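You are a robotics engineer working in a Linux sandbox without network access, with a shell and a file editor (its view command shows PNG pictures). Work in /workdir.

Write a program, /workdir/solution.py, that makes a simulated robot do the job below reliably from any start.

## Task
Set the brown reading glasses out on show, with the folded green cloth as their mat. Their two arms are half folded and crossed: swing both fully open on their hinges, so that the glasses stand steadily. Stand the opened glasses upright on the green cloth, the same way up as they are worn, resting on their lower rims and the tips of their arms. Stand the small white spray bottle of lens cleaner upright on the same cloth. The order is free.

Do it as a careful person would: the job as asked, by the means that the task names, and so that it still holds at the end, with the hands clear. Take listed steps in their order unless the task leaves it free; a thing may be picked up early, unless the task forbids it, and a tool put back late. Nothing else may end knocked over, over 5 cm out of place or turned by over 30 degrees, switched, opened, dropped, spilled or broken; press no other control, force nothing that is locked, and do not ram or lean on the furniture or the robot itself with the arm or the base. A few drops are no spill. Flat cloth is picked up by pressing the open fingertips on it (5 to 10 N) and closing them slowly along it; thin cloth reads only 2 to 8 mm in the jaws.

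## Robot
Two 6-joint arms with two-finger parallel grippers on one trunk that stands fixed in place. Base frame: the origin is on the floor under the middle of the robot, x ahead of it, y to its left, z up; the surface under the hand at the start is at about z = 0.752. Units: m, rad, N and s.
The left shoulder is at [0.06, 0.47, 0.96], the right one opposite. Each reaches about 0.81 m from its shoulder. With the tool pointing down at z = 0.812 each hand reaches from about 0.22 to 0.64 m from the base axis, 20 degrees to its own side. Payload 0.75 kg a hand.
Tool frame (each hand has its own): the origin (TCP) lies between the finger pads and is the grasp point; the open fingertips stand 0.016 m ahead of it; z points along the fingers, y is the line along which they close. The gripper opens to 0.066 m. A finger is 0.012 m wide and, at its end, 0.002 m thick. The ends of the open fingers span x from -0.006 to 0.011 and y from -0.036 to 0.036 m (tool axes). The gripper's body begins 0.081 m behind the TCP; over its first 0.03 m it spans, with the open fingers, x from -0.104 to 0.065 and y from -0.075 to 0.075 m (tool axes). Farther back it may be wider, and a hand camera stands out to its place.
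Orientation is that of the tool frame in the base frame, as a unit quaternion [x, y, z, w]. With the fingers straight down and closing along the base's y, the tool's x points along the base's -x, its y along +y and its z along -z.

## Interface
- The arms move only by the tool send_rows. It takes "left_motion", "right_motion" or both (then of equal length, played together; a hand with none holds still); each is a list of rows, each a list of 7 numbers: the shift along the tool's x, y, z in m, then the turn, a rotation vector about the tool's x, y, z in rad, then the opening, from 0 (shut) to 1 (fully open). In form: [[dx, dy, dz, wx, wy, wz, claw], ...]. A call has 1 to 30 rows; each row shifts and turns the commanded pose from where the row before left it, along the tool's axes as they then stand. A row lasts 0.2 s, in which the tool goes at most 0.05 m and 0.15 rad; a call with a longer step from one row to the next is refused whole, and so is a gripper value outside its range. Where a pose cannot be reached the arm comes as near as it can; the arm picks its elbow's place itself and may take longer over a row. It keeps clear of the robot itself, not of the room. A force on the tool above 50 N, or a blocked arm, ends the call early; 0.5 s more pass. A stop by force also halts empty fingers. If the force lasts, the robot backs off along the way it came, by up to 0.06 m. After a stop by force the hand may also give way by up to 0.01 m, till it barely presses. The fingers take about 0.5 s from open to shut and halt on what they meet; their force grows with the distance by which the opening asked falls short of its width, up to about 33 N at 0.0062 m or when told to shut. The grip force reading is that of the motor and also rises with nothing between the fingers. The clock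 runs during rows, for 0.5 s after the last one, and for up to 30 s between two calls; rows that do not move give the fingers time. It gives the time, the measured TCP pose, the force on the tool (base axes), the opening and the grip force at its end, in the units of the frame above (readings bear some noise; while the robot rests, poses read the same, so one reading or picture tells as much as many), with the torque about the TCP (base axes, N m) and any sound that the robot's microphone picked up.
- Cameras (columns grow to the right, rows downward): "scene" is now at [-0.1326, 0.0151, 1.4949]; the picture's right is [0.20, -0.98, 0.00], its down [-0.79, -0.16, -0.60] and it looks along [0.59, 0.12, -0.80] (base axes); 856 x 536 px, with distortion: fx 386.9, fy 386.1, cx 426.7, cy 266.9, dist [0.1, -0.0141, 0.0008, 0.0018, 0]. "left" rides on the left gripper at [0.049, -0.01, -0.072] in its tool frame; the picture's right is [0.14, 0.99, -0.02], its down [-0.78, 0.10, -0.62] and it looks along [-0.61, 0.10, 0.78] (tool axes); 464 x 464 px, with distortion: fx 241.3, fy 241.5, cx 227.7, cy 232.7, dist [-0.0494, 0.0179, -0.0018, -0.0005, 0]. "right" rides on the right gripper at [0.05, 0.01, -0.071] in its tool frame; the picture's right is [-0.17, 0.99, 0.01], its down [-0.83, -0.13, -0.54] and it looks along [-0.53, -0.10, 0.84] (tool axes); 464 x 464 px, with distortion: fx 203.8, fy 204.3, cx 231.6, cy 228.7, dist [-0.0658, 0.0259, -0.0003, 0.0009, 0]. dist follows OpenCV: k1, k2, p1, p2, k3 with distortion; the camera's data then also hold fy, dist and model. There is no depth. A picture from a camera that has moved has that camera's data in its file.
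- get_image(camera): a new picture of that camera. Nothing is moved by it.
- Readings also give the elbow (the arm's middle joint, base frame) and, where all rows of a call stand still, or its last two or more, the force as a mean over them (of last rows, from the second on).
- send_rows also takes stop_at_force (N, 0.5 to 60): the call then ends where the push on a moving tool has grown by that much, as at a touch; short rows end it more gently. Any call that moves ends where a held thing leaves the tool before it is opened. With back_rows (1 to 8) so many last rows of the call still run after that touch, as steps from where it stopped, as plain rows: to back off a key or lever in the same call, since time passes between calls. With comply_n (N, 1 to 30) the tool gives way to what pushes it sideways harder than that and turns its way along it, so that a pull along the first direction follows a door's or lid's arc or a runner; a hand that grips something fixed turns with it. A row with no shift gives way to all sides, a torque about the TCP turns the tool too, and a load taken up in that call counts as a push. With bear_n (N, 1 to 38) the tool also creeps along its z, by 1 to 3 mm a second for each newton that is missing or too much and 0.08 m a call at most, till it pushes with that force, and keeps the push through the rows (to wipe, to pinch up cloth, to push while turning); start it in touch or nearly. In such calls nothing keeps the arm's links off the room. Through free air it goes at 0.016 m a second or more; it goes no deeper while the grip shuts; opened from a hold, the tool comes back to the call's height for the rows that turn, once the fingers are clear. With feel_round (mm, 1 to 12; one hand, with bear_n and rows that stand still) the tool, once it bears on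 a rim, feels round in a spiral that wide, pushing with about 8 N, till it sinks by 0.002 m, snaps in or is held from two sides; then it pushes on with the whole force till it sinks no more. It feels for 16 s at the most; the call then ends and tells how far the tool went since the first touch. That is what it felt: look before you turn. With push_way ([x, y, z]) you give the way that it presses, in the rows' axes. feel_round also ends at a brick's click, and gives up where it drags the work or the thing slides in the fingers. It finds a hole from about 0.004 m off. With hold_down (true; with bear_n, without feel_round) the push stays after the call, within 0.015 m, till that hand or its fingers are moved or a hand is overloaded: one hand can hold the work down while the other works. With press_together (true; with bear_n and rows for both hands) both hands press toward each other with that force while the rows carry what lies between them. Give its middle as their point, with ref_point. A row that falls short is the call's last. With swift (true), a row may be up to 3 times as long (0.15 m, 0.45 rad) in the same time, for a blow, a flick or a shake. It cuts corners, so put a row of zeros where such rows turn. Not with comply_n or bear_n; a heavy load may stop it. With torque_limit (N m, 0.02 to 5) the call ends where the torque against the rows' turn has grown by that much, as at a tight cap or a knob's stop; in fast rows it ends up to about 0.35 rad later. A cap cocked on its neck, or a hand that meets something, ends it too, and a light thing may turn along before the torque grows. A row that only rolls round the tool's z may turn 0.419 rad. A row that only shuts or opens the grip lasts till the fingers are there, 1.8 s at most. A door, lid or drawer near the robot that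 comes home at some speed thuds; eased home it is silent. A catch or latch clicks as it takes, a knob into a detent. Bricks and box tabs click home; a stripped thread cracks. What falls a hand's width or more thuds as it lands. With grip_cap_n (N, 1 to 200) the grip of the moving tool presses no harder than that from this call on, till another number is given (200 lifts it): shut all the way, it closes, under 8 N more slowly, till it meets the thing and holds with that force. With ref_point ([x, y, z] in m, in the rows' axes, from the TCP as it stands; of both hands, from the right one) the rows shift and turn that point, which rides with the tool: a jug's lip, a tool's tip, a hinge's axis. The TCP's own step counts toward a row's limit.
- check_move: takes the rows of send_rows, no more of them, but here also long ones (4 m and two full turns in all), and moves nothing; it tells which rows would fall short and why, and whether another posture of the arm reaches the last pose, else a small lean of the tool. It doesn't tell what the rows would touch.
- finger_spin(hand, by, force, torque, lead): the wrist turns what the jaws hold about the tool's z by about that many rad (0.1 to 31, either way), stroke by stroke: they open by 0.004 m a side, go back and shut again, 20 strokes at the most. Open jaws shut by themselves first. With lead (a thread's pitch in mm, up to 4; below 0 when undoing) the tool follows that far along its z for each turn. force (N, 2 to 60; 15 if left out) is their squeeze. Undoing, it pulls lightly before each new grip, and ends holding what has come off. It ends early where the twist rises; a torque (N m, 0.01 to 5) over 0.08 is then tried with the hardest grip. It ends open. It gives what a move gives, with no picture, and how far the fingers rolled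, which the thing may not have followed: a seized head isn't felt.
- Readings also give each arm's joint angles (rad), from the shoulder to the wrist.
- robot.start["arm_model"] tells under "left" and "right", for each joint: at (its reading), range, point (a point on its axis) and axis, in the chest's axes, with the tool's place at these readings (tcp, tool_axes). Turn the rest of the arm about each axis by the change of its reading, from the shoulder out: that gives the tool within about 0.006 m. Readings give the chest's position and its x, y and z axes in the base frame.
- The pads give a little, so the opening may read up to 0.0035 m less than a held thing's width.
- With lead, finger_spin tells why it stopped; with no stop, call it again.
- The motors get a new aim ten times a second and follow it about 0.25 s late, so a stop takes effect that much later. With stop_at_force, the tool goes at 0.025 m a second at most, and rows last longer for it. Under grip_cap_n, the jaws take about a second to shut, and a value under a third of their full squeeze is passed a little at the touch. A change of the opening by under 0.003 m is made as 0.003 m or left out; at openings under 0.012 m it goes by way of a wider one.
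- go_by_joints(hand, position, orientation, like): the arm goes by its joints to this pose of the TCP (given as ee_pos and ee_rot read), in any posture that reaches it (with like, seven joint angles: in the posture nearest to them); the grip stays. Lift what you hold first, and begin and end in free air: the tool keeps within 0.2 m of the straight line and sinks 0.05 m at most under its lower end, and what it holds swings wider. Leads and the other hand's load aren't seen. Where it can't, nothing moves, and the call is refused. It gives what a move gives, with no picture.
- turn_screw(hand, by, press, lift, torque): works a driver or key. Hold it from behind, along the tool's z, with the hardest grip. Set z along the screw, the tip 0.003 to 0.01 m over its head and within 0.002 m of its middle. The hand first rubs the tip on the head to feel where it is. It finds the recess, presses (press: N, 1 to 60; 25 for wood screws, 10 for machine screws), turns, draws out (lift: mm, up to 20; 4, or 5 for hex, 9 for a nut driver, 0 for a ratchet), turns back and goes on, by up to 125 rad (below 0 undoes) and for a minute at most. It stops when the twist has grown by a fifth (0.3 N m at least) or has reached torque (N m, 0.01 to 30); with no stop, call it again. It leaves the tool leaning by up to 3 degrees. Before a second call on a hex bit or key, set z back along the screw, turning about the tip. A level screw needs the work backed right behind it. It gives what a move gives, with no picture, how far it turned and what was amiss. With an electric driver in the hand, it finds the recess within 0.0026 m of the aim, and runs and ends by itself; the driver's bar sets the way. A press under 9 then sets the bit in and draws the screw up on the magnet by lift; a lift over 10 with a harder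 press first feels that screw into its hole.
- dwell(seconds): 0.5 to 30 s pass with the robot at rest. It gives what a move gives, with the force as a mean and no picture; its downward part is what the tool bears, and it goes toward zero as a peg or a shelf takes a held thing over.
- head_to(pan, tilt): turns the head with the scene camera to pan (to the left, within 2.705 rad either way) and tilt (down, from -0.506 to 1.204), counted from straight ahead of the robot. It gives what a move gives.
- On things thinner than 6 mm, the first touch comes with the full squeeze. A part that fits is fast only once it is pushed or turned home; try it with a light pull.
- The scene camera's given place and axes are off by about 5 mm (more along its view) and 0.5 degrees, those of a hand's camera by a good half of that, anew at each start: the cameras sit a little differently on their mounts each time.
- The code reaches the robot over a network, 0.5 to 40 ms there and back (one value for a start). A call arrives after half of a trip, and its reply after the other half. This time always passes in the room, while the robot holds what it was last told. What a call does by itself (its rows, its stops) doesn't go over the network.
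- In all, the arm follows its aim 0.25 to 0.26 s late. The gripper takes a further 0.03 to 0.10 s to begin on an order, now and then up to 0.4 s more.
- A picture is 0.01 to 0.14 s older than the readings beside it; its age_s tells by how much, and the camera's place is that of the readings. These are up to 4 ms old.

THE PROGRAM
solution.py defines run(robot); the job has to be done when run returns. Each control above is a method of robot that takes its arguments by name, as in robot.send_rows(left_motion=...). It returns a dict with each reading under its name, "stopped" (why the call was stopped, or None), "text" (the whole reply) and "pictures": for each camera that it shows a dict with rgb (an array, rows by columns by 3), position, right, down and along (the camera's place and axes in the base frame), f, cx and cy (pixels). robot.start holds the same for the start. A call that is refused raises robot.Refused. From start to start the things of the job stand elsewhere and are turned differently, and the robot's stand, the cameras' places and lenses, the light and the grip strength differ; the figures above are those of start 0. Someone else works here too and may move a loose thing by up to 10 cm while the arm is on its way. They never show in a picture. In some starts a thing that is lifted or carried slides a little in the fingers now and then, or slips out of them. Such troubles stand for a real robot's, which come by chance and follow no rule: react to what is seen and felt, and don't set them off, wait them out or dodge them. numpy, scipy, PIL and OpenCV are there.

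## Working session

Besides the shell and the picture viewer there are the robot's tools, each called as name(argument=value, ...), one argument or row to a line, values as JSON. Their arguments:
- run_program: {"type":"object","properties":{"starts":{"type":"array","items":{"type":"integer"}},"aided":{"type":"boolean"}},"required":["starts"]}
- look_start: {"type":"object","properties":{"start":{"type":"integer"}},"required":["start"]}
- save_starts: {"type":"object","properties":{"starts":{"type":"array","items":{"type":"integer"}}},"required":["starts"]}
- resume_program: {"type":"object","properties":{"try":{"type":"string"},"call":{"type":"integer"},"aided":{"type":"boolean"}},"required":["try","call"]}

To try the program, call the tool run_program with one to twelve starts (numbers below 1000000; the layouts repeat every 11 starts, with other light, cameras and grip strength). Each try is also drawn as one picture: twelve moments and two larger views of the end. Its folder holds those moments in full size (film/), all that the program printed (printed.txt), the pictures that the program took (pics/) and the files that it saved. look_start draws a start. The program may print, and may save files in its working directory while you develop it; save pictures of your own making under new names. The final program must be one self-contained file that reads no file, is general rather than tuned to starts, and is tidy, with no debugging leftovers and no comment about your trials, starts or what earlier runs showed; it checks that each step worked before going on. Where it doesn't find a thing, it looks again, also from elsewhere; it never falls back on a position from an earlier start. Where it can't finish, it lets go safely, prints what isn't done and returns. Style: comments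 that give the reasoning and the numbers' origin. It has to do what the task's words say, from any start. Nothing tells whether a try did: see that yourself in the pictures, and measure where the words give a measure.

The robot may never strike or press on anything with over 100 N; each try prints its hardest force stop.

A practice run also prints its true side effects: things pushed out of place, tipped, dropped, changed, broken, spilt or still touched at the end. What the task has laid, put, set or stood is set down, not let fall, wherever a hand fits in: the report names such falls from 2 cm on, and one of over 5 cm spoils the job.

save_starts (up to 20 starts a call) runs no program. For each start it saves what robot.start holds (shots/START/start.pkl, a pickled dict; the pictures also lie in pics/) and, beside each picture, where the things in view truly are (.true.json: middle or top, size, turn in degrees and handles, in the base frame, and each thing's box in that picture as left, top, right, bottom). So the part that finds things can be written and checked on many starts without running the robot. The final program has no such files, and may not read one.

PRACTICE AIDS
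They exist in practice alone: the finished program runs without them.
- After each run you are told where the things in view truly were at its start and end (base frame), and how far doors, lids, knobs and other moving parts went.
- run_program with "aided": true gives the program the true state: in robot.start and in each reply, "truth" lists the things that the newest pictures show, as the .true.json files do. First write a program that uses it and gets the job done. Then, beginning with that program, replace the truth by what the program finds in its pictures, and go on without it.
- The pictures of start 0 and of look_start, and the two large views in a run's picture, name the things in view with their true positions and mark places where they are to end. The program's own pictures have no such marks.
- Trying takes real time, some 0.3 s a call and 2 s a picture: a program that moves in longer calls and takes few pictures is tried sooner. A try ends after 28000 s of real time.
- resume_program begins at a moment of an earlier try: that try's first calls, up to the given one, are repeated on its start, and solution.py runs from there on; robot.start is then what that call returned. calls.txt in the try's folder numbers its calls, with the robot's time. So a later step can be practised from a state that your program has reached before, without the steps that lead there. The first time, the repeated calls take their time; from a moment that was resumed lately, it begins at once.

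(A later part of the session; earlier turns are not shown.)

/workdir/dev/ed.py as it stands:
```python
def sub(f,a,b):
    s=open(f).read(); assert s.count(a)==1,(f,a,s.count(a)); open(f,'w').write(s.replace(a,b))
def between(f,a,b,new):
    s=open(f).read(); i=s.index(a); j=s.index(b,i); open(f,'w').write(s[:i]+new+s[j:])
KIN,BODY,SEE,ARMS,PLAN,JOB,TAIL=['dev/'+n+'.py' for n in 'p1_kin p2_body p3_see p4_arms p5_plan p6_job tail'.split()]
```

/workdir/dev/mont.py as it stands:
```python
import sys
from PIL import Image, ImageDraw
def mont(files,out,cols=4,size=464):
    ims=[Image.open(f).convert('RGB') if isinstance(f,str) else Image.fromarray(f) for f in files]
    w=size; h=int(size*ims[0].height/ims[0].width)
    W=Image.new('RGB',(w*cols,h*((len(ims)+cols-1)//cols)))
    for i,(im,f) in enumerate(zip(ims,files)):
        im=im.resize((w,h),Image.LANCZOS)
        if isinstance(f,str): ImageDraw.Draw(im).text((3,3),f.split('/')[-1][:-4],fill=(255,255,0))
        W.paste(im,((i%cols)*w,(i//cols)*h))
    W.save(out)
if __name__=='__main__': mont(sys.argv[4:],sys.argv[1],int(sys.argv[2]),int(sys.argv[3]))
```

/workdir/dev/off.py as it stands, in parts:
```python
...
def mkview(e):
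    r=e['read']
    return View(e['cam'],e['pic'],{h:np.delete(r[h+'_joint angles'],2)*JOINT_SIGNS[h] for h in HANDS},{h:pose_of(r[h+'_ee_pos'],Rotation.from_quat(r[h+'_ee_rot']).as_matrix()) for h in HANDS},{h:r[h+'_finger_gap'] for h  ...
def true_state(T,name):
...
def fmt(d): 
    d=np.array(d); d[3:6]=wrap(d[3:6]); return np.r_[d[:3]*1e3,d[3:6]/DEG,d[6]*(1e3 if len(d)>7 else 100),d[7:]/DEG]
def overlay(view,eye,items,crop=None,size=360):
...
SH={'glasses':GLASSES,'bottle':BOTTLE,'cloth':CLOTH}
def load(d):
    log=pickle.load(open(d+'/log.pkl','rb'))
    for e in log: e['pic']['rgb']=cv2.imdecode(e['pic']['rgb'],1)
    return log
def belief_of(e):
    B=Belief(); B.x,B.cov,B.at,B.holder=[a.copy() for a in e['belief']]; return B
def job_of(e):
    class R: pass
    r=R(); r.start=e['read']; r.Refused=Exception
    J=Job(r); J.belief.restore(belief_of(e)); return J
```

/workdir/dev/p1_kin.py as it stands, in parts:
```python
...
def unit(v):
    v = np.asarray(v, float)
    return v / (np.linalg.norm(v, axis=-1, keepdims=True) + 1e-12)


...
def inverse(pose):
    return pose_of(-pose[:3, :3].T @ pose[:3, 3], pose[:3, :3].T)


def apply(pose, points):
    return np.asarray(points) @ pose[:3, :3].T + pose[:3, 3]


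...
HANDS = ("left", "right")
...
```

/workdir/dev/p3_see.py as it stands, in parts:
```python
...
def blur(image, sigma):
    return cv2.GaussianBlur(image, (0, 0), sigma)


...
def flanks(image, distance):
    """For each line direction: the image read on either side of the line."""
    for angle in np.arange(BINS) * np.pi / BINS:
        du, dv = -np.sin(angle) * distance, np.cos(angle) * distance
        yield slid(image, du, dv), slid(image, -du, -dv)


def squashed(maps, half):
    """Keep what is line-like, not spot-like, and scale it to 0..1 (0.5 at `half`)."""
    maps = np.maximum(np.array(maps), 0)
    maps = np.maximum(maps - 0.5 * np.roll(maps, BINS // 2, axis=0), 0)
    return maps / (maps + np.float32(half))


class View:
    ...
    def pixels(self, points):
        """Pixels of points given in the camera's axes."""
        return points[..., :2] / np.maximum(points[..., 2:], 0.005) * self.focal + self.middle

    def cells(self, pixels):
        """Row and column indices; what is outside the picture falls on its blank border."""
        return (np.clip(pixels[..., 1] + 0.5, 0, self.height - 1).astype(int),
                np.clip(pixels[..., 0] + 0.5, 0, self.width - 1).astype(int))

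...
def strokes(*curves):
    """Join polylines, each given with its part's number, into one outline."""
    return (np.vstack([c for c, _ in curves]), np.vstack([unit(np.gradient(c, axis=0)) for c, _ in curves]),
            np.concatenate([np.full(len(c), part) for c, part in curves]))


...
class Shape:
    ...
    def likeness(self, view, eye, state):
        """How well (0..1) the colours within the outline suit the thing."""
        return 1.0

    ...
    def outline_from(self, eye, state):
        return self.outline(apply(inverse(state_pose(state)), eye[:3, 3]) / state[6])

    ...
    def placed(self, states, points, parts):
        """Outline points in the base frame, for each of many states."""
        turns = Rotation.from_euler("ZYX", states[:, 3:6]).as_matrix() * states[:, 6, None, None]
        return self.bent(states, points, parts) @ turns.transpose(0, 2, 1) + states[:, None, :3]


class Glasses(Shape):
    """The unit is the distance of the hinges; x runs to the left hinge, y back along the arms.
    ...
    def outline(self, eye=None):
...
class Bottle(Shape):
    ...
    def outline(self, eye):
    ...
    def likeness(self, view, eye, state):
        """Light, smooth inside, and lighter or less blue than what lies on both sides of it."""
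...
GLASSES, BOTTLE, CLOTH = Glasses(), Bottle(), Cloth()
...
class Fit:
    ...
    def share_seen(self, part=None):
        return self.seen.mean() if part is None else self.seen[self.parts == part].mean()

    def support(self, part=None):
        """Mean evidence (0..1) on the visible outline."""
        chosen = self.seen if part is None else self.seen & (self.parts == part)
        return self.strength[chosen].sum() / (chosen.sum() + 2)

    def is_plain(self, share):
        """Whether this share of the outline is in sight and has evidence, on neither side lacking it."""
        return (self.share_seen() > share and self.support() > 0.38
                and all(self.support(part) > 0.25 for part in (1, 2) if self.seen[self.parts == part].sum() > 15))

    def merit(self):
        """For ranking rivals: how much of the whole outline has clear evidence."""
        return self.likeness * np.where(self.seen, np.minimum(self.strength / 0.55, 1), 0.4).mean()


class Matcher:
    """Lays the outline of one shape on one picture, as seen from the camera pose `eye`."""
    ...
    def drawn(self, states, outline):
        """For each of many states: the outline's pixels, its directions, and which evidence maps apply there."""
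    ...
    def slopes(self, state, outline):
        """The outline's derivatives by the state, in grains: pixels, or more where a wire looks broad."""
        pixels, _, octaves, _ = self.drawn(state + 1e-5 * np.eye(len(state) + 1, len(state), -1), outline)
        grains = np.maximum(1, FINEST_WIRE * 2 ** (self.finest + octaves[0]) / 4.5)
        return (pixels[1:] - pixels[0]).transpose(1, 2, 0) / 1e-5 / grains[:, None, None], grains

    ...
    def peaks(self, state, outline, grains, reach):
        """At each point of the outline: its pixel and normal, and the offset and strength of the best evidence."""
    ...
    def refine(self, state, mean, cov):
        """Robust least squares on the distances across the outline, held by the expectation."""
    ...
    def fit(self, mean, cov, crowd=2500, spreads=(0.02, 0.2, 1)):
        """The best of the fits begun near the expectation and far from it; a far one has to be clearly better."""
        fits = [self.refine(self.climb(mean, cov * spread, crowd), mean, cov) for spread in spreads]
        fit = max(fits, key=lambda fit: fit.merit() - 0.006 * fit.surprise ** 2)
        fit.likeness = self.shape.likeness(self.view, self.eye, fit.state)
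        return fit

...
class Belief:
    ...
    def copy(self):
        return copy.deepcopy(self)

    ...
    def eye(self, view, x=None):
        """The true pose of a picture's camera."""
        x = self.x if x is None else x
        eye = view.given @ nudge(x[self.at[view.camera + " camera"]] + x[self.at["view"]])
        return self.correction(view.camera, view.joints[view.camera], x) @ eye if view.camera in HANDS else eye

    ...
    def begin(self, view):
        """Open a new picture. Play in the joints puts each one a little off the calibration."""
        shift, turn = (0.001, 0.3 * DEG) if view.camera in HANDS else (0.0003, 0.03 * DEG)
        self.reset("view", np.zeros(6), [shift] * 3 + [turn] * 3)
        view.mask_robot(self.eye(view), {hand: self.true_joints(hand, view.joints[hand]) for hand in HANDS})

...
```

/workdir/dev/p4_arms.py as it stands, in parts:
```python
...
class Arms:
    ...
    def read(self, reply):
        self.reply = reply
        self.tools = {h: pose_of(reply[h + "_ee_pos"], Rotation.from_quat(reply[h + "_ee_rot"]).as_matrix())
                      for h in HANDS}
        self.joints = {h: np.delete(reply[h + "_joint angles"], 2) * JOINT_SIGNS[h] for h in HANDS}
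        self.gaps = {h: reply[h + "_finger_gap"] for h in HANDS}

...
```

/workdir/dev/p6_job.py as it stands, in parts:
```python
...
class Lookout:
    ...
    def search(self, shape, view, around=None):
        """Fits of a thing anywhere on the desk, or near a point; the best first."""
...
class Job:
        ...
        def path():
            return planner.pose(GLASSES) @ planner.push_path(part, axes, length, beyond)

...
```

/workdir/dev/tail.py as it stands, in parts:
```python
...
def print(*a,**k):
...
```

View /workdir/v/a.png

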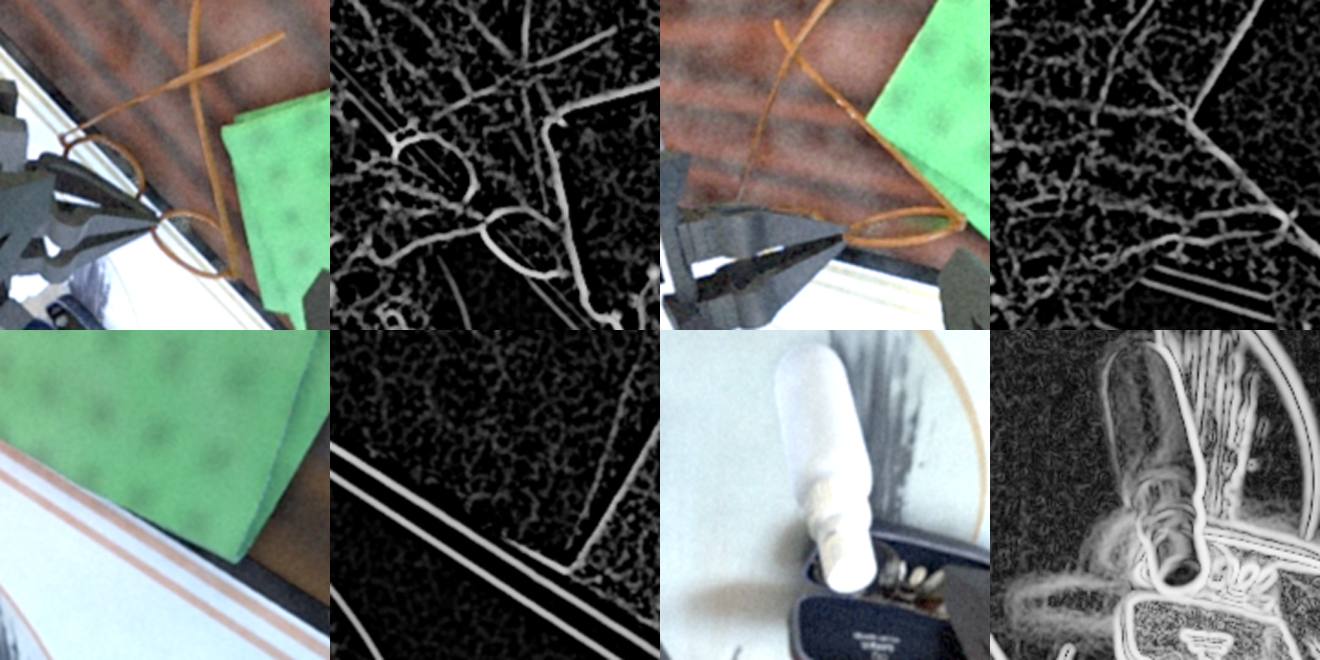

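```bash
cd /workdir && ls dev; cat > dev/mkset.py <<'E'
# builds dev/set_<thing>.pkl: (label, picture entry, true apparent state) from aided runs
exec(open('dev/off.py').read())
name=sys.argv[1]; sh=SH[name]; out=pickle.load(open(f'dev/set_{name}.pkl','rb')) if os.path.exists(f'dev/set_{name}.pkl') else []
def both(self,view,width):
    r=[]
    for w in ([1,-1.15,0],[1,-.3,-.75]):
        brown=blur(view.log@np.float32(w),0.55+0.17*width); r.append(squashed([brown-(a+b)/2-0.4*abs(a-b) for a,b in flanks(brown,1.3+width)],0.08))
    return np.maximum(*r)
Glasses.evidence=both
for d in sys.argv[2:]:
    k=0; sc=0
    for e in load(d):
        if e['n']>190 or k>=16: break
        try: t=true_state(e['truth'],name)
        except KeyError: continue
        if e['cam']=='scene':
            if sc or e['n']>6: continue
            sc=1
        elif name not in [f[0] for f in e.get('fits',[])]: continue
        B=belief_of(e); v=mkview(e)
        if e['cam'] in HANDS and 0.0004<v.gaps[e['cam']]<0.04: continue
        if name=='bottle' and e['truth']['spray bottle']['tilt']>5: continue
        B.begin(v); eye=B.eye(v); o=sh.outline_from(eye,t)
        if np.linalg.norm(t[:3]-eye[:3,3])<.15 and name=='bottle': continue
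        sig=np.r_[[.008]*3,[.04]*3,t[6]*.003,[.005]*2][:len(t)]
        f=Matcher(sh,v,eye,sh.placed(t[None],o[0],o[2])[0]).fit(t,np.diag(sig**2),4000)
        if f.share_seen()<.3: continue
        out.append((f"{d.split('start')[1]}:{e['n']}{e['cam'][0]}",{k:e[k] for k in('cam','pic','read','belief')},f.state)); k+=1
pickle.dump(out,open(f'dev/set_{name}.pkl','wb')); print(name,len(out))
E
R="$(ls -d runs/01[78]_start* | grep -v start106)"; (python3 dev/mkset.py glasses $R &  python3 dev/mkset.py bottle $R; wait)
cat > dev/col.py <<'E'
exec(open('dev/off.py').read())
rows={}
for lab,e,st in pickle.load(open('dev/set_glasses.pkl','rb')):
    if e['cam']=='scene': continue
    B=belief_of(e); v=mkview(e); B.begin(v); eye=B.eye(v); o=GLASSES.outline()
    P=apply(inverse(eye),GLASSES.placed(st[None],o[0],o[2])[0]); p=v.pixels(P); q=v.pixels(apply(inverse(eye),GLASSES.placed(st[None],o[0]+1e-3*o[1],o[2])[0])); n=unit(q-p)[:,::-1]*[-1,1]
    w=(.003*v.focal[0]/P[:,2]+2)[:,None]; ok=v.clear[v.cells(p)]>0; L=blur(v.log,.6)
    g=lambda p: cv2.remap(L,p[None].astype('float32'),None,cv2.INTER_LINEAR)[0]
    c,a,b=g(p),g(p+n*w),g(p-n*w); ok&=np.abs(a-b).max(1)<.25
    rows.setdefault(lab.split(':')[0],[]).append(np.c_[c,(a+b)/2,np.full(len(c),v.bright)][ok])
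np.set_printoptions(precision=2)
for k,r in rows.items():
    r=np.vstack(r); bg=r[:,3:6]; green=bg[:,1]-np.maximum(bg[:,0],bg[:,2])>.2; mat=~green&(bg[:,1]>r[:,6]-.5); wood=~green&(bg[:,1]<r[:,6]-.8)&(bg[:,0]>bg[:,2])
    print(k,*[f'{nm} {np.median(r[m,:3]-r[m,3:6],0)}' for nm,m in (('mat',mat),('wood',wood),('cloth',green)) if m.sum()>10])
E
python3 dev/col.py
```

```text
build.sh
cal3.pkl
collect.py
ed.py
err1.pkl
ev.py
exp_cloth.py
exp_stereo.py
folds.py
kin0.py
lib0.py
mont.py
off.py
old_p5.py
p1_kin.py
p2_body.py
p3_see.py
p4_arms.py
p5_plan.py
p6_job.py
refit.py
shape.npy
shape.py
show.py
t.py
t1.py
t10.py
t11.py
t12.py
t13.py
t2.py
t3.py
t4.py
t5.py
t6.py
t7.py
t8.py
t9.py
tail.py
tr.py
bottle 93
glasses 226
1 mat [-0.52 -0.8  -0.9 ] wood [0.36 0.2  0.07] cloth [ 0.05 -0.61 -0.55]
10 mat [-0.54 -0.94 -1.06] wood [0.27 0.1  0.01] cloth [ 0.29 -0.33 -0.23]
2 mat [-0.48 -0.83 -1.03] wood [0.3  0.16 0.03] cloth [ 0.25 -0.3  -0.24]
5 mat [-0.59 -0.9  -1.09] wood [ 0.24  0.03 -0.12] cloth [ 0.19 -0.42 -0.4 ]
7 mat [-0.35 -0.6  -0.69] wood [0.41 0.2  0.09] cloth [ 0.11 -0.3  -0.32]
8 mat [-0.47 -0.77 -0.84] wood [0.4  0.2  0.04] cloth [ 0.17 -0.51 -0.49]
100 mat [-0.48 -0.88 -1.15] wood [0.38 0.18 0.06]
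101 mat [-0.42 -0.66 -0.77] wood [0.38 0.22 0.1 ] cloth [ 0.19 -0.28 -0.26]
102 mat [-0.49 -0.75 -0.91] wood [ 0.27  0.18 -0.03] cloth [ 0.08 -0.38 -0.44]
103 mat [-0.56 -0.83 -0.95] wood [ 0.3   0.11 -0.07] cloth [-0.07 -0.49 -0.57]
104 mat [-0.48 -0.75 -0.91]
105 mat [-0.5  -0.75 -0.86] wood [ 0.23  0.07 -0.  ]
107 mat [-0.49 -0.75 -0.85] wood [ 0.29  0.   -0.18] cloth [ 0.25 -0.48 -0.37]
108 mat [-0.51 -0.77 -0.88] wood [ 0.3   0.15 -0.01] cloth [-0.41 -0.85 -0.72]
109 mat [-0.45 -0.69 -0.83] wood [0.34 0.11 0.  ]
110 mat [-0.52 -0.73 -0.78] wood [0.47 0.18 0.16] cloth [ 0.25 -0.23 -0.21]
```

```bash
cd /workdir && cat > dev/var.py <<'E'
def mk(w=(1,-.4,-.6),edge=.4,half=.1,dark=None,lum=0,sig=(.55,.17)):
    def ev(self,view,width):
        log=blur(view.log,sig[0]+sig[1]*width); brown=log@np.float32(w); light=log.mean(axis=2); maps=[]
        for (a,b),(c,d) in zip(flanks(brown,1.3+width),flanks(light,1.3+width)):
            m=brown-(a+b)/2-edge*abs(a-b); bg=(c+d)/2
            if lum: m=m+lum*np.clip(light-np.maximum(c,d),0,np.maximum(m,0))*np.clip((view.bright-.9-bg)/.3,0,1)
            if dark: m=np.minimum(m,dark*(bg-light)+np.maximum(view.bright-.5-np.minimum(c,d),0))
            maps.append(m.astype('float32'))
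        return squashed(maps,half)
    return ev
VAR={'old':mk((1,-1.15,0),.3,.08),'a':mk(),'b':mk(dark=.5),'c':mk(dark=.5,lum=1),'d':mk((1,-.55,-.6)),'e':mk((1,-.55,-.6),dark=.5,lum=1),'f':mk((1,-.3,-.85),edge=.45)}
E
cat > dev/tg.py <<'E'
exec(open('dev/off.py').read()); exec(open('dev/var.py').read()); cv2.setNumThreads(1)
S=pickle.load(open('dev/set_glasses.pkl','rb')); sh=GLASSES; o=sh.outline()
for nm in sys.argv[1:]:
    if nm!='cur': Glasses.evidence=VAR[nm]
    rng=np.random.default_rng(1); pos=[];neg=[];sc=[];labs=[]
    for i,(lab,e,st) in enumerate(S):
        if e['cam']!='scene' and i%2: continue
        J=job_of(e); B=J.belief; v=mkview(e); B.begin(v); eye=B.eye(v)
        px=lambda s:v.pixels(apply(inverse(eye),sh.placed(s[None],o[0],o[2])[0]))
        if e['cam']=='scene':
            B.x[B.at['desk']]=st[2]; F=J.lookout.search(sh,v); g=[np.linalg.norm(px(f.state)-px(st),axis=1).mean()<4 for f in F]
            sc.append([max([f.merit() for f,k in zip(F,g) if k==w] or [0]) for w in (True,False)]); continue
        sig=np.r_[[.005]*3,[.07]*3,.002,.08,.08]; fit=lambda m:Matcher(sh,v,eye,sh.placed(m[None],o[0],o[2])[0]).fit(m,np.diag(sig**2))
        f=fit(st+sig*rng.standard_normal(9)); pos.append([np.linalg.norm(px(f.state)-px(st),axis=1)[f.seen].mean()<3,f.is_plain(.2),f.support(),f.likeness]); labs.append(lab)
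        a=rng.uniform(0,7); m=st.copy(); m[:2]+=rng.uniform(.04,.08)*np.r_[np.cos(a),np.sin(a)]; m[3]+=rng.uniform(-1,1); f=fit(m)
        if f.share_seen()>.4: neg.append([f.is_plain(.2),f.support()])
    pos,neg,sc=map(np.array,(pos,neg,sc)); r=pos[:,0]>0; np.set_printoptions(precision=2)
    print(nm,'right',int(r.sum()),'/',len(r),'right&plain',int(pos[r,1].sum()),'wrong&plain',int(pos[~r,1].sum()),'sup',np.percentile(pos[r,2],[0,5,50]),'neg',int(neg[:,0].sum()),'/',len(neg),np.percentile(neg[:,1],[50,90,100]),'scene true',np.percentile(sc[:,0],[0,50]),'margin',np.sort(sc[:,0]-sc[:,1])[[0,1,2,len(sc)//2]],flush=True)
E
export OMP_NUM_THREADS=1 OPENBLAS_NUM_THREADS=1; time (python3 dev/tg.py old b d &  python3 dev/tg.py a c e; wait)
```

```text
old right 95 / 107 right&plain 90 wrong&plain 8 sup [0.29 0.39 0.63] neg 1 / 103 [0.15 0.31 0.45] scene true [0.76 0.82] margin [-0.02 -0.01  0.21  0.29]
a right 97 / 107 right&plain 96 wrong&plain 5 sup [0.35 0.43 0.59] neg 3 / 104 [0.13 0.29 0.42] scene true [0. 0.] margin [-0.57 -0.51 -0.49 -0.44]
b right 96 / 107 right&plain 94 wrong&plain 7 sup [0.34 0.43 0.57] neg 1 / 102 [0.12 0.25 0.42] scene true [0. 0.] margin [-0.6  -0.56 -0.49 -0.45]
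c right 94 / 107 right&plain 93 wrong&plain 8 sup [0.34 0.46 0.59] neg 1 / 103 [0.13 0.27 0.41] scene true [0. 0.] margin [-0.56 -0.49 -0.49 -0.45]
d right 94 / 107 right&plain 92 wrong&plain 9 sup [0.34 0.46 0.62] neg 2 / 104 [0.14 0.29 0.46] scene true [0.   0.72] margin [-0.52 -0.49 -0.48  0.18]
e right 92 / 107 right&plain 92 wrong&plain 11 sup [0.39 0.48 0.61] neg 1 / 104 [0.13 0.25 0.42] scene true [0.   0.73] margin [-0.49 -0.48 -0.48  0.21]
real	6m12.752s
user	11m45.218s
sys	0m20.828s
```

```bash
cd /workdir && cat > dev/ev2.py <<'E'
exec(open('dev/off.py').read()); exec(open('dev/var.py').read())
S=[s for s in pickle.load(open('dev/set_glasses.pkl','rb')) if s[1]['cam']=='scene']; sh=GLASSES; o=sh.outline(); ims=[]
for lab,e,st in S[5:9:2]:
    B=belief_of(e); v=mkview(e); B.begin(v); eye=B.eye(v)
    c=tuple(map(float,v.pixels(apply(inverse(eye),sh.placed(st[None],o[0],o[2])[0])).mean(0)))
    for im in [v.rgb]+[cv2.cvtColor((VAR[k](sh,v,1.4).max(0)*255).astype('uint8'),cv2.COLOR_GRAY2RGB) for k in ('old','a','e')]:
        ims.append(cv2.resize(cv2.getRectSubPix(im,(110,110),c),(280,280),interpolation=cv2.INTER_CUBIC))
mont(ims,'v/a.png',4,280)
E
python3 dev/ev2.py
```

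```text
(no output)
```

View /workdir/v/a.png

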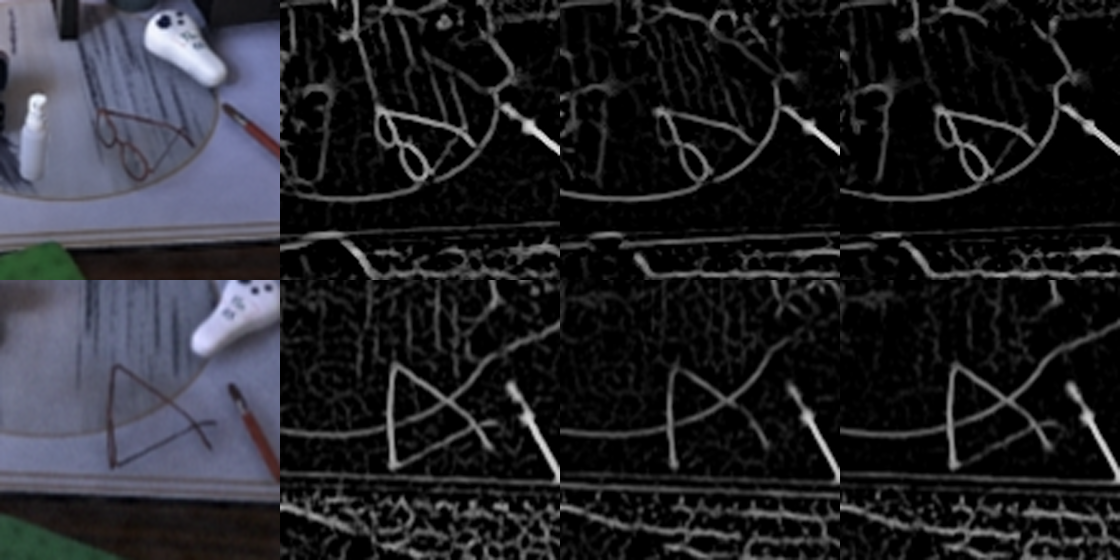

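```bash
cd /workdir && cat >> dev/var.py <<'E'
def mk2(w=(1,-.6,-.4),edge=.4,half=.12,k=.4,j=1.5,sig=(.55,.17),c0=0.):
    def ev(self,view,width):
        log=blur(view.log,sig[0]+sig[1]*width); brown=log@np.float32(w); light=log.mean(axis=2); maps=[]
        for (a,b),(c,d) in zip(flanks(brown,1.3+width),flanks(light,1.3+width)):
            m=np.maximum(brown-(a+b)/2-edge*abs(a-b),0); l=np.maximum(abs(light-(c+d)/2)-edge*abs(c-d),0)
            maps.append(m+np.minimum(k*l,j*m+c0))
        return squashed(maps,half)
    return ev
VAR.update(g=mk2(),h=mk2(k=.6,j=2,half=.15),i=mk2(k=1,j=3,half=.2),j=mk2(k=.6,j=1.5,half=.14,w=(1,-.75,-.25)),k=mk2(k=1,j=2,half=.17),l=mk2(k=1.5,j=3,half=.22,w=(1,-.5,-.5)))
E
sed -i "s/if e\['cam'\]!='scene' and i%2: continue/if e['cam']!='scene' and i%int(os.environ.get('EV',2)): continue/" dev/tg.py
export OMP_NUM_THREADS=1 OPENBLAS_NUM_THREADS=1; time (python3 dev/tg.py g i k &  python3 dev/tg.py h j l; wait)
```

```text
h right 95 / 107 right&plain 94 wrong&plain 8 sup [0.41 0.44 0.61] neg 2 / 104 [0.12 0.29 0.47] scene true [0.   0.68] margin [-0.47 -0.47 -0.11  0.2 ]
g right 93 / 107 right&plain 92 wrong&plain 10 sup [0.42 0.48 0.62] neg 3 / 104 [0.13 0.3  0.46] scene true [0.   0.69] margin [-0.48 -0.12 -0.08  0.2 ]
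j right 93 / 107 right&plain 91 wrong&plain 9 sup [0.36 0.44 0.61] neg 3 / 104 [0.11 0.29 0.44] scene true [0.   0.67] margin [-0.53 -0.47 -0.19  0.19]
i right 96 / 107 right&plain 95 wrong&plain 6 sup [0.39 0.42 0.6 ] neg 2 / 104 [0.11 0.27 0.45] scene true [0.   0.69] margin [-0.47 -0.1  -0.07  0.17]
l right 92 / 107 right&plain 91 wrong&plain 10 sup [0.4  0.44 0.6 ] neg 1 / 103 [0.12 0.28 0.45] scene true [0.   0.67] margin [-0.47 -0.47 -0.47  0.03]
k right 94 / 107 right&plain 93 wrong&plain 7 sup [0.41 0.44 0.6 ] neg 2 / 104 [0.12 0.28 0.45] scene true [0.   0.65] margin [-0.53 -0.47 -0.47  0.05]
real	5m52.286s
user	11m16.064s
sys	0m19.225s
```

```bash
cd /workdir && python3 - <<'E'
exec(open('dev/ed.py').read())
between(SEE,'''        """Thin lines that are redder''','''

class Bottle''','''        """Thin lines that are browner than both their sides."""
        log = blur(view.log, 0.55 + 0.17 * width)

        def ridges(image):
            return np.array([image - (a + b) / 2 - 0.35 * abs(a - b) for a, b in flanks(image, 1.3 + width)])

        if view.camera == "scene":  # from afar the wire shows little colour, so its darkness has to count
            return squashed(ridges(log[..., 0] - 1.15 * log[..., 1]), 0.08)
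        # Being darker than mat and cloth, or lighter than the wood, only backs up the colour.
        brown, light = np.maximum(ridges(log @ np.float32([1, -0.6, -0.4])), 0), log.mean(axis=2)
        return squashed(brown + np.clip(np.maximum(ridges(light), ridges(-light)), 0, 3 * brown), 0.2)
''')
E
cat > dev/tg2.py <<'E'
exec(open('dev/off.py').read()); cv2.setNumThreads(1)
name=sys.argv[1]; S=pickle.load(open(f'dev/set_{name}.pkl','rb')); sh=SH[name]; n=0; bad=0; t0=time.time(); negs=[]
for i,(lab,e,st) in enumerate(S):
    if e['cam']=='scene' or i%2!=int(sys.argv[2]): continue
    rng=np.random.default_rng(i); B=belief_of(e); v=mkview(e); B.begin(v); eye=B.eye(v); o=sh.outline_from(eye,st)
    px=lambda s:v.pixels(apply(inverse(eye),sh.placed(s[None],o[0],o[2])[0]))
    sig=np.r_[[.005]*3,[.07]*3,.002,.08,.08] if name=='glasses' else np.r_[.008,.008,.004,.1,.03,.03,.03]
    m=st+sig*rng.standard_normal(len(st)); M=Matcher(sh,v,eye,sh.placed(m[None],o[0],o[2])[0]); cov=np.diag(sig**2)
    f=M.fit(m,cov); r=M.refine(st,m,cov); r.likeness=sh.likeness(v,eye,r.state); err=np.linalg.norm(px(f.state)-px(st),axis=1)[f.seen].mean(); n+=1
    if err>3 or not f.is_plain(.2):
        bad+=1
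        if len(sys.argv)>3: print(lab,f'px {err:.0f} plain {int(f.is_plain(.2))} seen {r.share_seen():.1f} g{v.gaps[e["cam"]]*1e3:.0f} merit {f.merit():.2f}/{r.merit():.2f} sup {f.support():.2f}/{r.support():.2f}',fmt(f.state-st).round().astype(int))
print(bad,'of',n,round(time.time()-t0),'s')
E
export OMP_NUM_THREADS=1 OPENBLAS_NUM_THREADS=1; (python3 dev/tg2.py glasses 0 v &  python3 dev/tg2.py glasses 1 v; wait)
```

```text
1:35l px 2 plain 0 seen 0.4 g0 merit 0.55/0.55 sup 0.58/0.58 [ 1 -1  1  0  3  1  0  0  0]
1:103l px 4 plain 1 seen 1.0 g66 merit 0.82/0.79 sup 0.54/0.52 [-5 -1 -1 -2 -3 -6 -3 -3 -1]
10:52l px 3 plain 1 seen 0.8 g66 merit 0.75/0.75 sup 0.53/0.53 [ 0  1 -1 -2  2 -4  2  2 -1]
5:45r px 6 plain 1 seen 0.6 g0 merit 0.62/0.73 sup 0.63/0.74 [-1 -4  1  1  0 -1 -2  8  2]
8:48l px 6 plain 1 seen 0.4 g0 merit 0.56/0.57 sup 0.52/0.52 [-3 -5  0  0 -3  1  1 -1 -1]
101:86r px 1 plain 0 seen 0.6 g66 merit 0.51/0.50 sup 0.40/0.40 [ 0  0  0  0  0  1  1  1 11]
102:58l px 3 plain 0 seen 1.0 g66 merit 0.61/0.69 sup 0.38/0.43 [ 1 -1  0 -2  8  2 -1  0  1]
105:37l px 4 plain 1 seen 0.9 g66 merit 0.70/0.71 sup 0.50/0.51 [  3 -10  -2   2   5   9   1   0   5]
105:48r px 3 plain 0 seen 0.9 g66 merit 0.59/0.56 sup 0.40/0.39 [ 0 -2 -2  3 -1 -3  0 -2  4]
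105:76l px 3 plain 1 seen 0.9 g66 merit 0.74/0.73 sup 0.50/0.51 [-3 -3  3  2  2  5  1 -2  4]
107:60l px 4 plain 1 seen 0.6 g66 merit 0.73/0.73 sup 0.69/0.69 [-1 -3 -1  0 -3  2 -2  1  0]
107:140r px 4 plain 1 seen 0.9 g66 merit 0.80/0.74 sup 0.54/0.51 [ 7 -1  1 -1 -5  8  0  8 -1]
108:20l px 4 plain 1 seen 0.9 g66 merit 0.84/0.78 sup 0.64/0.62 [ 1 -3  5  0 -3  5  1  2  4]
110:33l px 10 plain 1 seen 0.3 g0 merit 0.55/0.55 sup 0.57/0.66 [-2 -1  9  5 -6 -2 -1  9  6]
14 of 103 33 s
10:54l px 7 plain 1 seen 0.5 g0 merit 0.59/0.59 sup 0.48/0.49 [ 0  2 -3  0 -1 -2  1  1  1]
5:33r px 4 plain 1 seen 0.8 g0 merit 0.71/0.67 sup 0.53/0.53 [ 0  2  0  1 -1  2  2  0 -4]
5:74r px 8 plain 0 seen 0.5 g66 merit 0.62/0.64 sup 0.51/0.59 [ 4 -3  9 -1 -8  1  1  1 -2]
100:32l px 15 plain 1 seen 0.4 g0 merit 0.57/0.49 sup 0.58/0.46 [-2  9  2 -6  0  1 -1  6 -4]
100:67l px 8 plain 1 seen 0.6 g66 merit 0.74/0.73 sup 0.61/0.69 [ 0  7 -2 -4 -3  2 -2  4 -2]
101:77l px 3 plain 1 seen 0.9 g66 merit 0.75/0.78 sup 0.54/0.54 [1 1 5 0 0 4 0 6 0]
103:21l px 5 plain 1 seen 0.9 g66 merit 0.83/0.71 sup 0.62/0.54 [ 4 -6  4  1  3 12 -1  2  6]
103:48r px 5 plain 1 seen 0.7 g66 merit 0.72/0.66 sup 0.57/0.52 [  1   0   0   0   1  -1  -2   0 -14]
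105:63r px 4 plain 0 seen 0.7 g66 merit 0.51/0.51 sup 0.36/0.37 [-3 -1 -2  2  0 -4  4  0  3]
108:29r px 1 plain 0 seen 0.8 g66 merit 0.65/0.64 sup 0.48/0.47 [ 1 -3  2  0  0 -2 -1  0  2]
108:44r px 3 plain 1 seen 0.5 g0 merit 0.64/0.64 sup 0.59/0.59 [ 0  2  0  0 -4  1 -2  2 -1]
11 of 107 33 s
```

```bash
cd /workdir && cat > dev/ov.py <<'E'
exec(open('dev/off.py').read())
S=pickle.load(open('dev/set_glasses.pkl','rb')); ims=[]
for lab,e,st in S:
    if lab in sys.argv[1:]:
        B=belief_of(e); v=mkview(e); B.begin(v); ims.append(overlay(v,B.eye(v),[(GLASSES,st,(255,255,0))],size=420))
mont(ims,'v/a.png',3,420)
E
python3 dev/ov.py 103:21l 107:140r 108:20l; python3 - <<'E'
import pickle,glob,numpy as np
for d in sorted(glob.glob('runs/018_start*'))[:9]:
    try: T=[e['truth'] for e in pickle.load(open(d+'/log.pkl','rb')) if 'reading glasses' in e['truth'] and 'reading glasses left temple' in e['truth']][0]
    except Exception: continue
    l,r,g=T['reading glasses left temple'],T['reading glasses right temple'],T['reading glasses']; D=np.linalg.norm(np.array(l['pivot'])-r['pivot'])
    print(d[-3:],round(D,4),*[(np.array(k['size'])/D).round(3) for k in (g,l,r)],round(l['pivot'][2]-r['pivot'][2],4))
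E
```

```text
Traceback (most recent call last):
  File "<stdin>", line 6, in <module>
KeyError: 'size'
```

View /workdir/v/a.png

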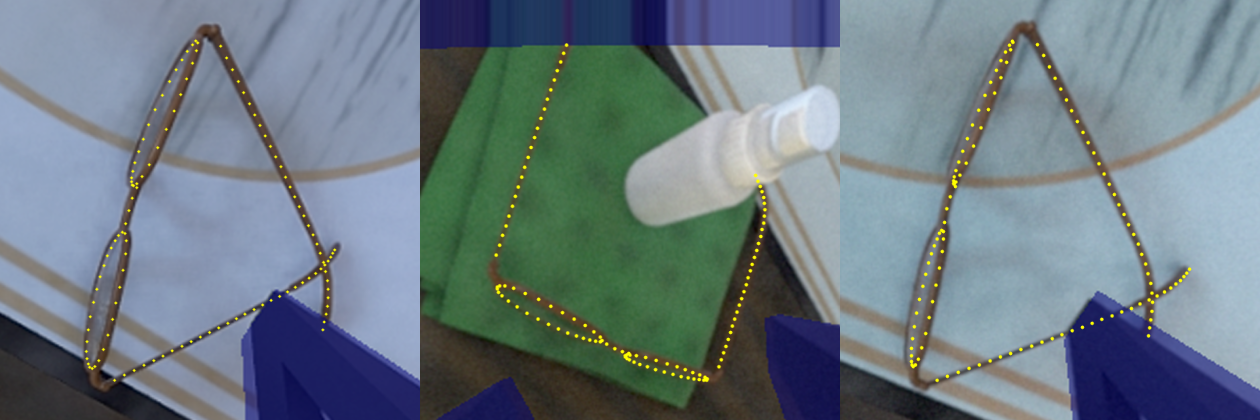

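```bash
cd /workdir && cat > dev/ba.py <<'E'
exec(open('dev/off.py').read()); cv2.setNumThreads(1)
S=pickle.load(open('dev/set_glasses.pkl','rb')); sh=GLASSES; K=sh.ARM[:,0]
P0=np.r_[.269,.1727,.1984,.1585,-.358,.085,.04,0, -.031,-.009,.04,-.018, -.38,.245, sh.ARM[:,1],sh.ARM[:,2],0,0,0]
def outline(p):
    t=np.linspace(0,2*np.pi,28,endpoint=False); r=1+p[8]*np.sin(2*t)+p[9]*np.cos(3*t)+p[10]*np.sin(3*t)+p[11]*np.cos(4*t)
    x,z=p[2]*r*np.cos(t),p[3]*r*np.sin(t); rim=np.c_[p[0]+x,p[4]+p[5]*x+p[6]*z+p[7]*x*x,p[1]+z]; u=np.linspace(-1,1,4)
    L=np.linspace(.04,.98,30); i,d=np.interp(L,K,p[14:22]),np.interp(L,K,p[22:30])
    arm=lambda s:(sh.HINGE+np.c_[-i-s*p[30]*L,L,-d-s*(p[31]*L+p[32])])*[s,1,1]
    return strokes((rim,0),(rim*[-1,1,1],0),(np.c_[.05*u,p[12]+.006*u*u,p[13]-.013*u*u],0),(arm(1),1),(arm(-1),2))
C=[]
TR={}
for d in glob.glob('runs/01[78]_start*'):
    if os.path.exists(d+'/log.pkl'):
        for e in pickle.load(open(d+'/log.pkl','rb')): TR[f"{d.split('start')[1]}:{e['n']}{e['cam'][0]}"]=e['truth']
for lab,e,st in S:
    if e['cam']=='scene' or lab.split(':')[0] in('100','105'): continue
    B=belief_of(e); v=mkview(e); B.begin(v); eye=B.eye(v); o=sh.outline(); t=true_state(TR[lab],'glasses')
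    M=Matcher(sh,v,eye,sh.placed(st[None],o[0],o[2])[0]); M.maps=M.maps.astype('float32')
    if len(M.maps)<=2 and len(C)<150: C.append([M,t,st]); del v.log,v.rgb,v.green,v.white
p=P0.copy(); sp=np.r_[[.02]*5,.1,.1,.3,[.03]*4,.02,.02,[.01]*16,.02,.02,.01]; np.set_printoptions(precision=3)
for it in range(7):
    o=outline(p); Glasses.outline=lambda s,eye=None:o; os_=[outline(p+1e-5*d) for d in np.eye(len(p))]
    H=np.diag(1/sp**2); g=(P0-p)/sp**2; ms=[]; ds=[]
    for c in C:
        M,t,st=c; sig=np.r_[[.006]*3,[.02]*3,t[6]*.005,.002,.002]; cov=np.diag(sig**2)
        f=M.fit(t,cov) if it in(0,3) else M.refine(st,t,cov); M.softened={}; st=c[2]=f.state; ms.append(f.support()); ds.append(fmt(st-t))
        sl,gr=M.slopes(st,o); px,n,off,s=M.peaks(st,o,gr,3); w=f.seen/(1+(off/1.2)**2)*np.minimum(s/.6,1)**2
        A=np.einsum('pi,pik->pk',n,sl); Bm=np.column_stack([((M.drawn(st[None],q)[0][0]-px)*n).sum(1)/1e-5/gr for q in os_])
        Haa=A.T@(w[:,None]*A)+np.linalg.inv(cov); Hab=A.T@(w[:,None]*Bm); ga=A.T@(w*off)+(t-st)/sig**2; X=np.linalg.solve(Haa,Hab)
        H+=Bm.T@(w[:,None]*Bm)-Hab.T@X; g+=Bm.T@(w*off)-X.T@ga
    p=p+1.3*np.linalg.solve(H,g); print(it,len(C),round(np.mean(ms),3),np.mean(ds,0)[2:7].round(2))
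print('rim',p[:12],'\nwas',P0[:12],'\nbridge',p[12:14],'\nin',p[14:22],'\ndrop',p[22:30],'asym',p[30:])
E
OMP_NUM_THREADS=1 python3 dev/ba.py; free -g | head -2
```

```text
0 150 0.584 [-0.4   0.17  0.05  0.2  -0.01]
1 150 0.588 [-0.23  0.2   0.12 -0.07 -0.01]
2 150 0.588 [-0.37  0.2   0.13 -0.06 -0.01]
3 150 0.589 [-0.34  0.2   0.13 -0.05 -0.01]
4 150 0.588 [-0.33  0.2   0.13 -0.06 -0.01]
5 150 0.588 [-0.34  0.2   0.14 -0.06 -0.01]
6 150 0.588 [-0.35  0.2   0.14 -0.06 -0.01]
rim [ 0.272  0.162  0.199  0.157 -0.364  0.092  0.024  0.046 -0.021 -0.005  0.043 -0.011] 
was [ 0.269  0.173  0.198  0.159 -0.358  0.085  0.04   0.    -0.031 -0.009  0.04  -0.018] 
bridge [-0.387  0.233] 
in [-0.003 -0.001  0.004  0.008  0.013  0.019  0.024  0.029] 
drop [0.006 0.027 0.04  0.049 0.073 0.109 0.153 0.213] asym [ 0.001  0.003 -0.002]
               total        used        free      shared  buff/cache   available
Mem:               3           0           3           0           0           3
```

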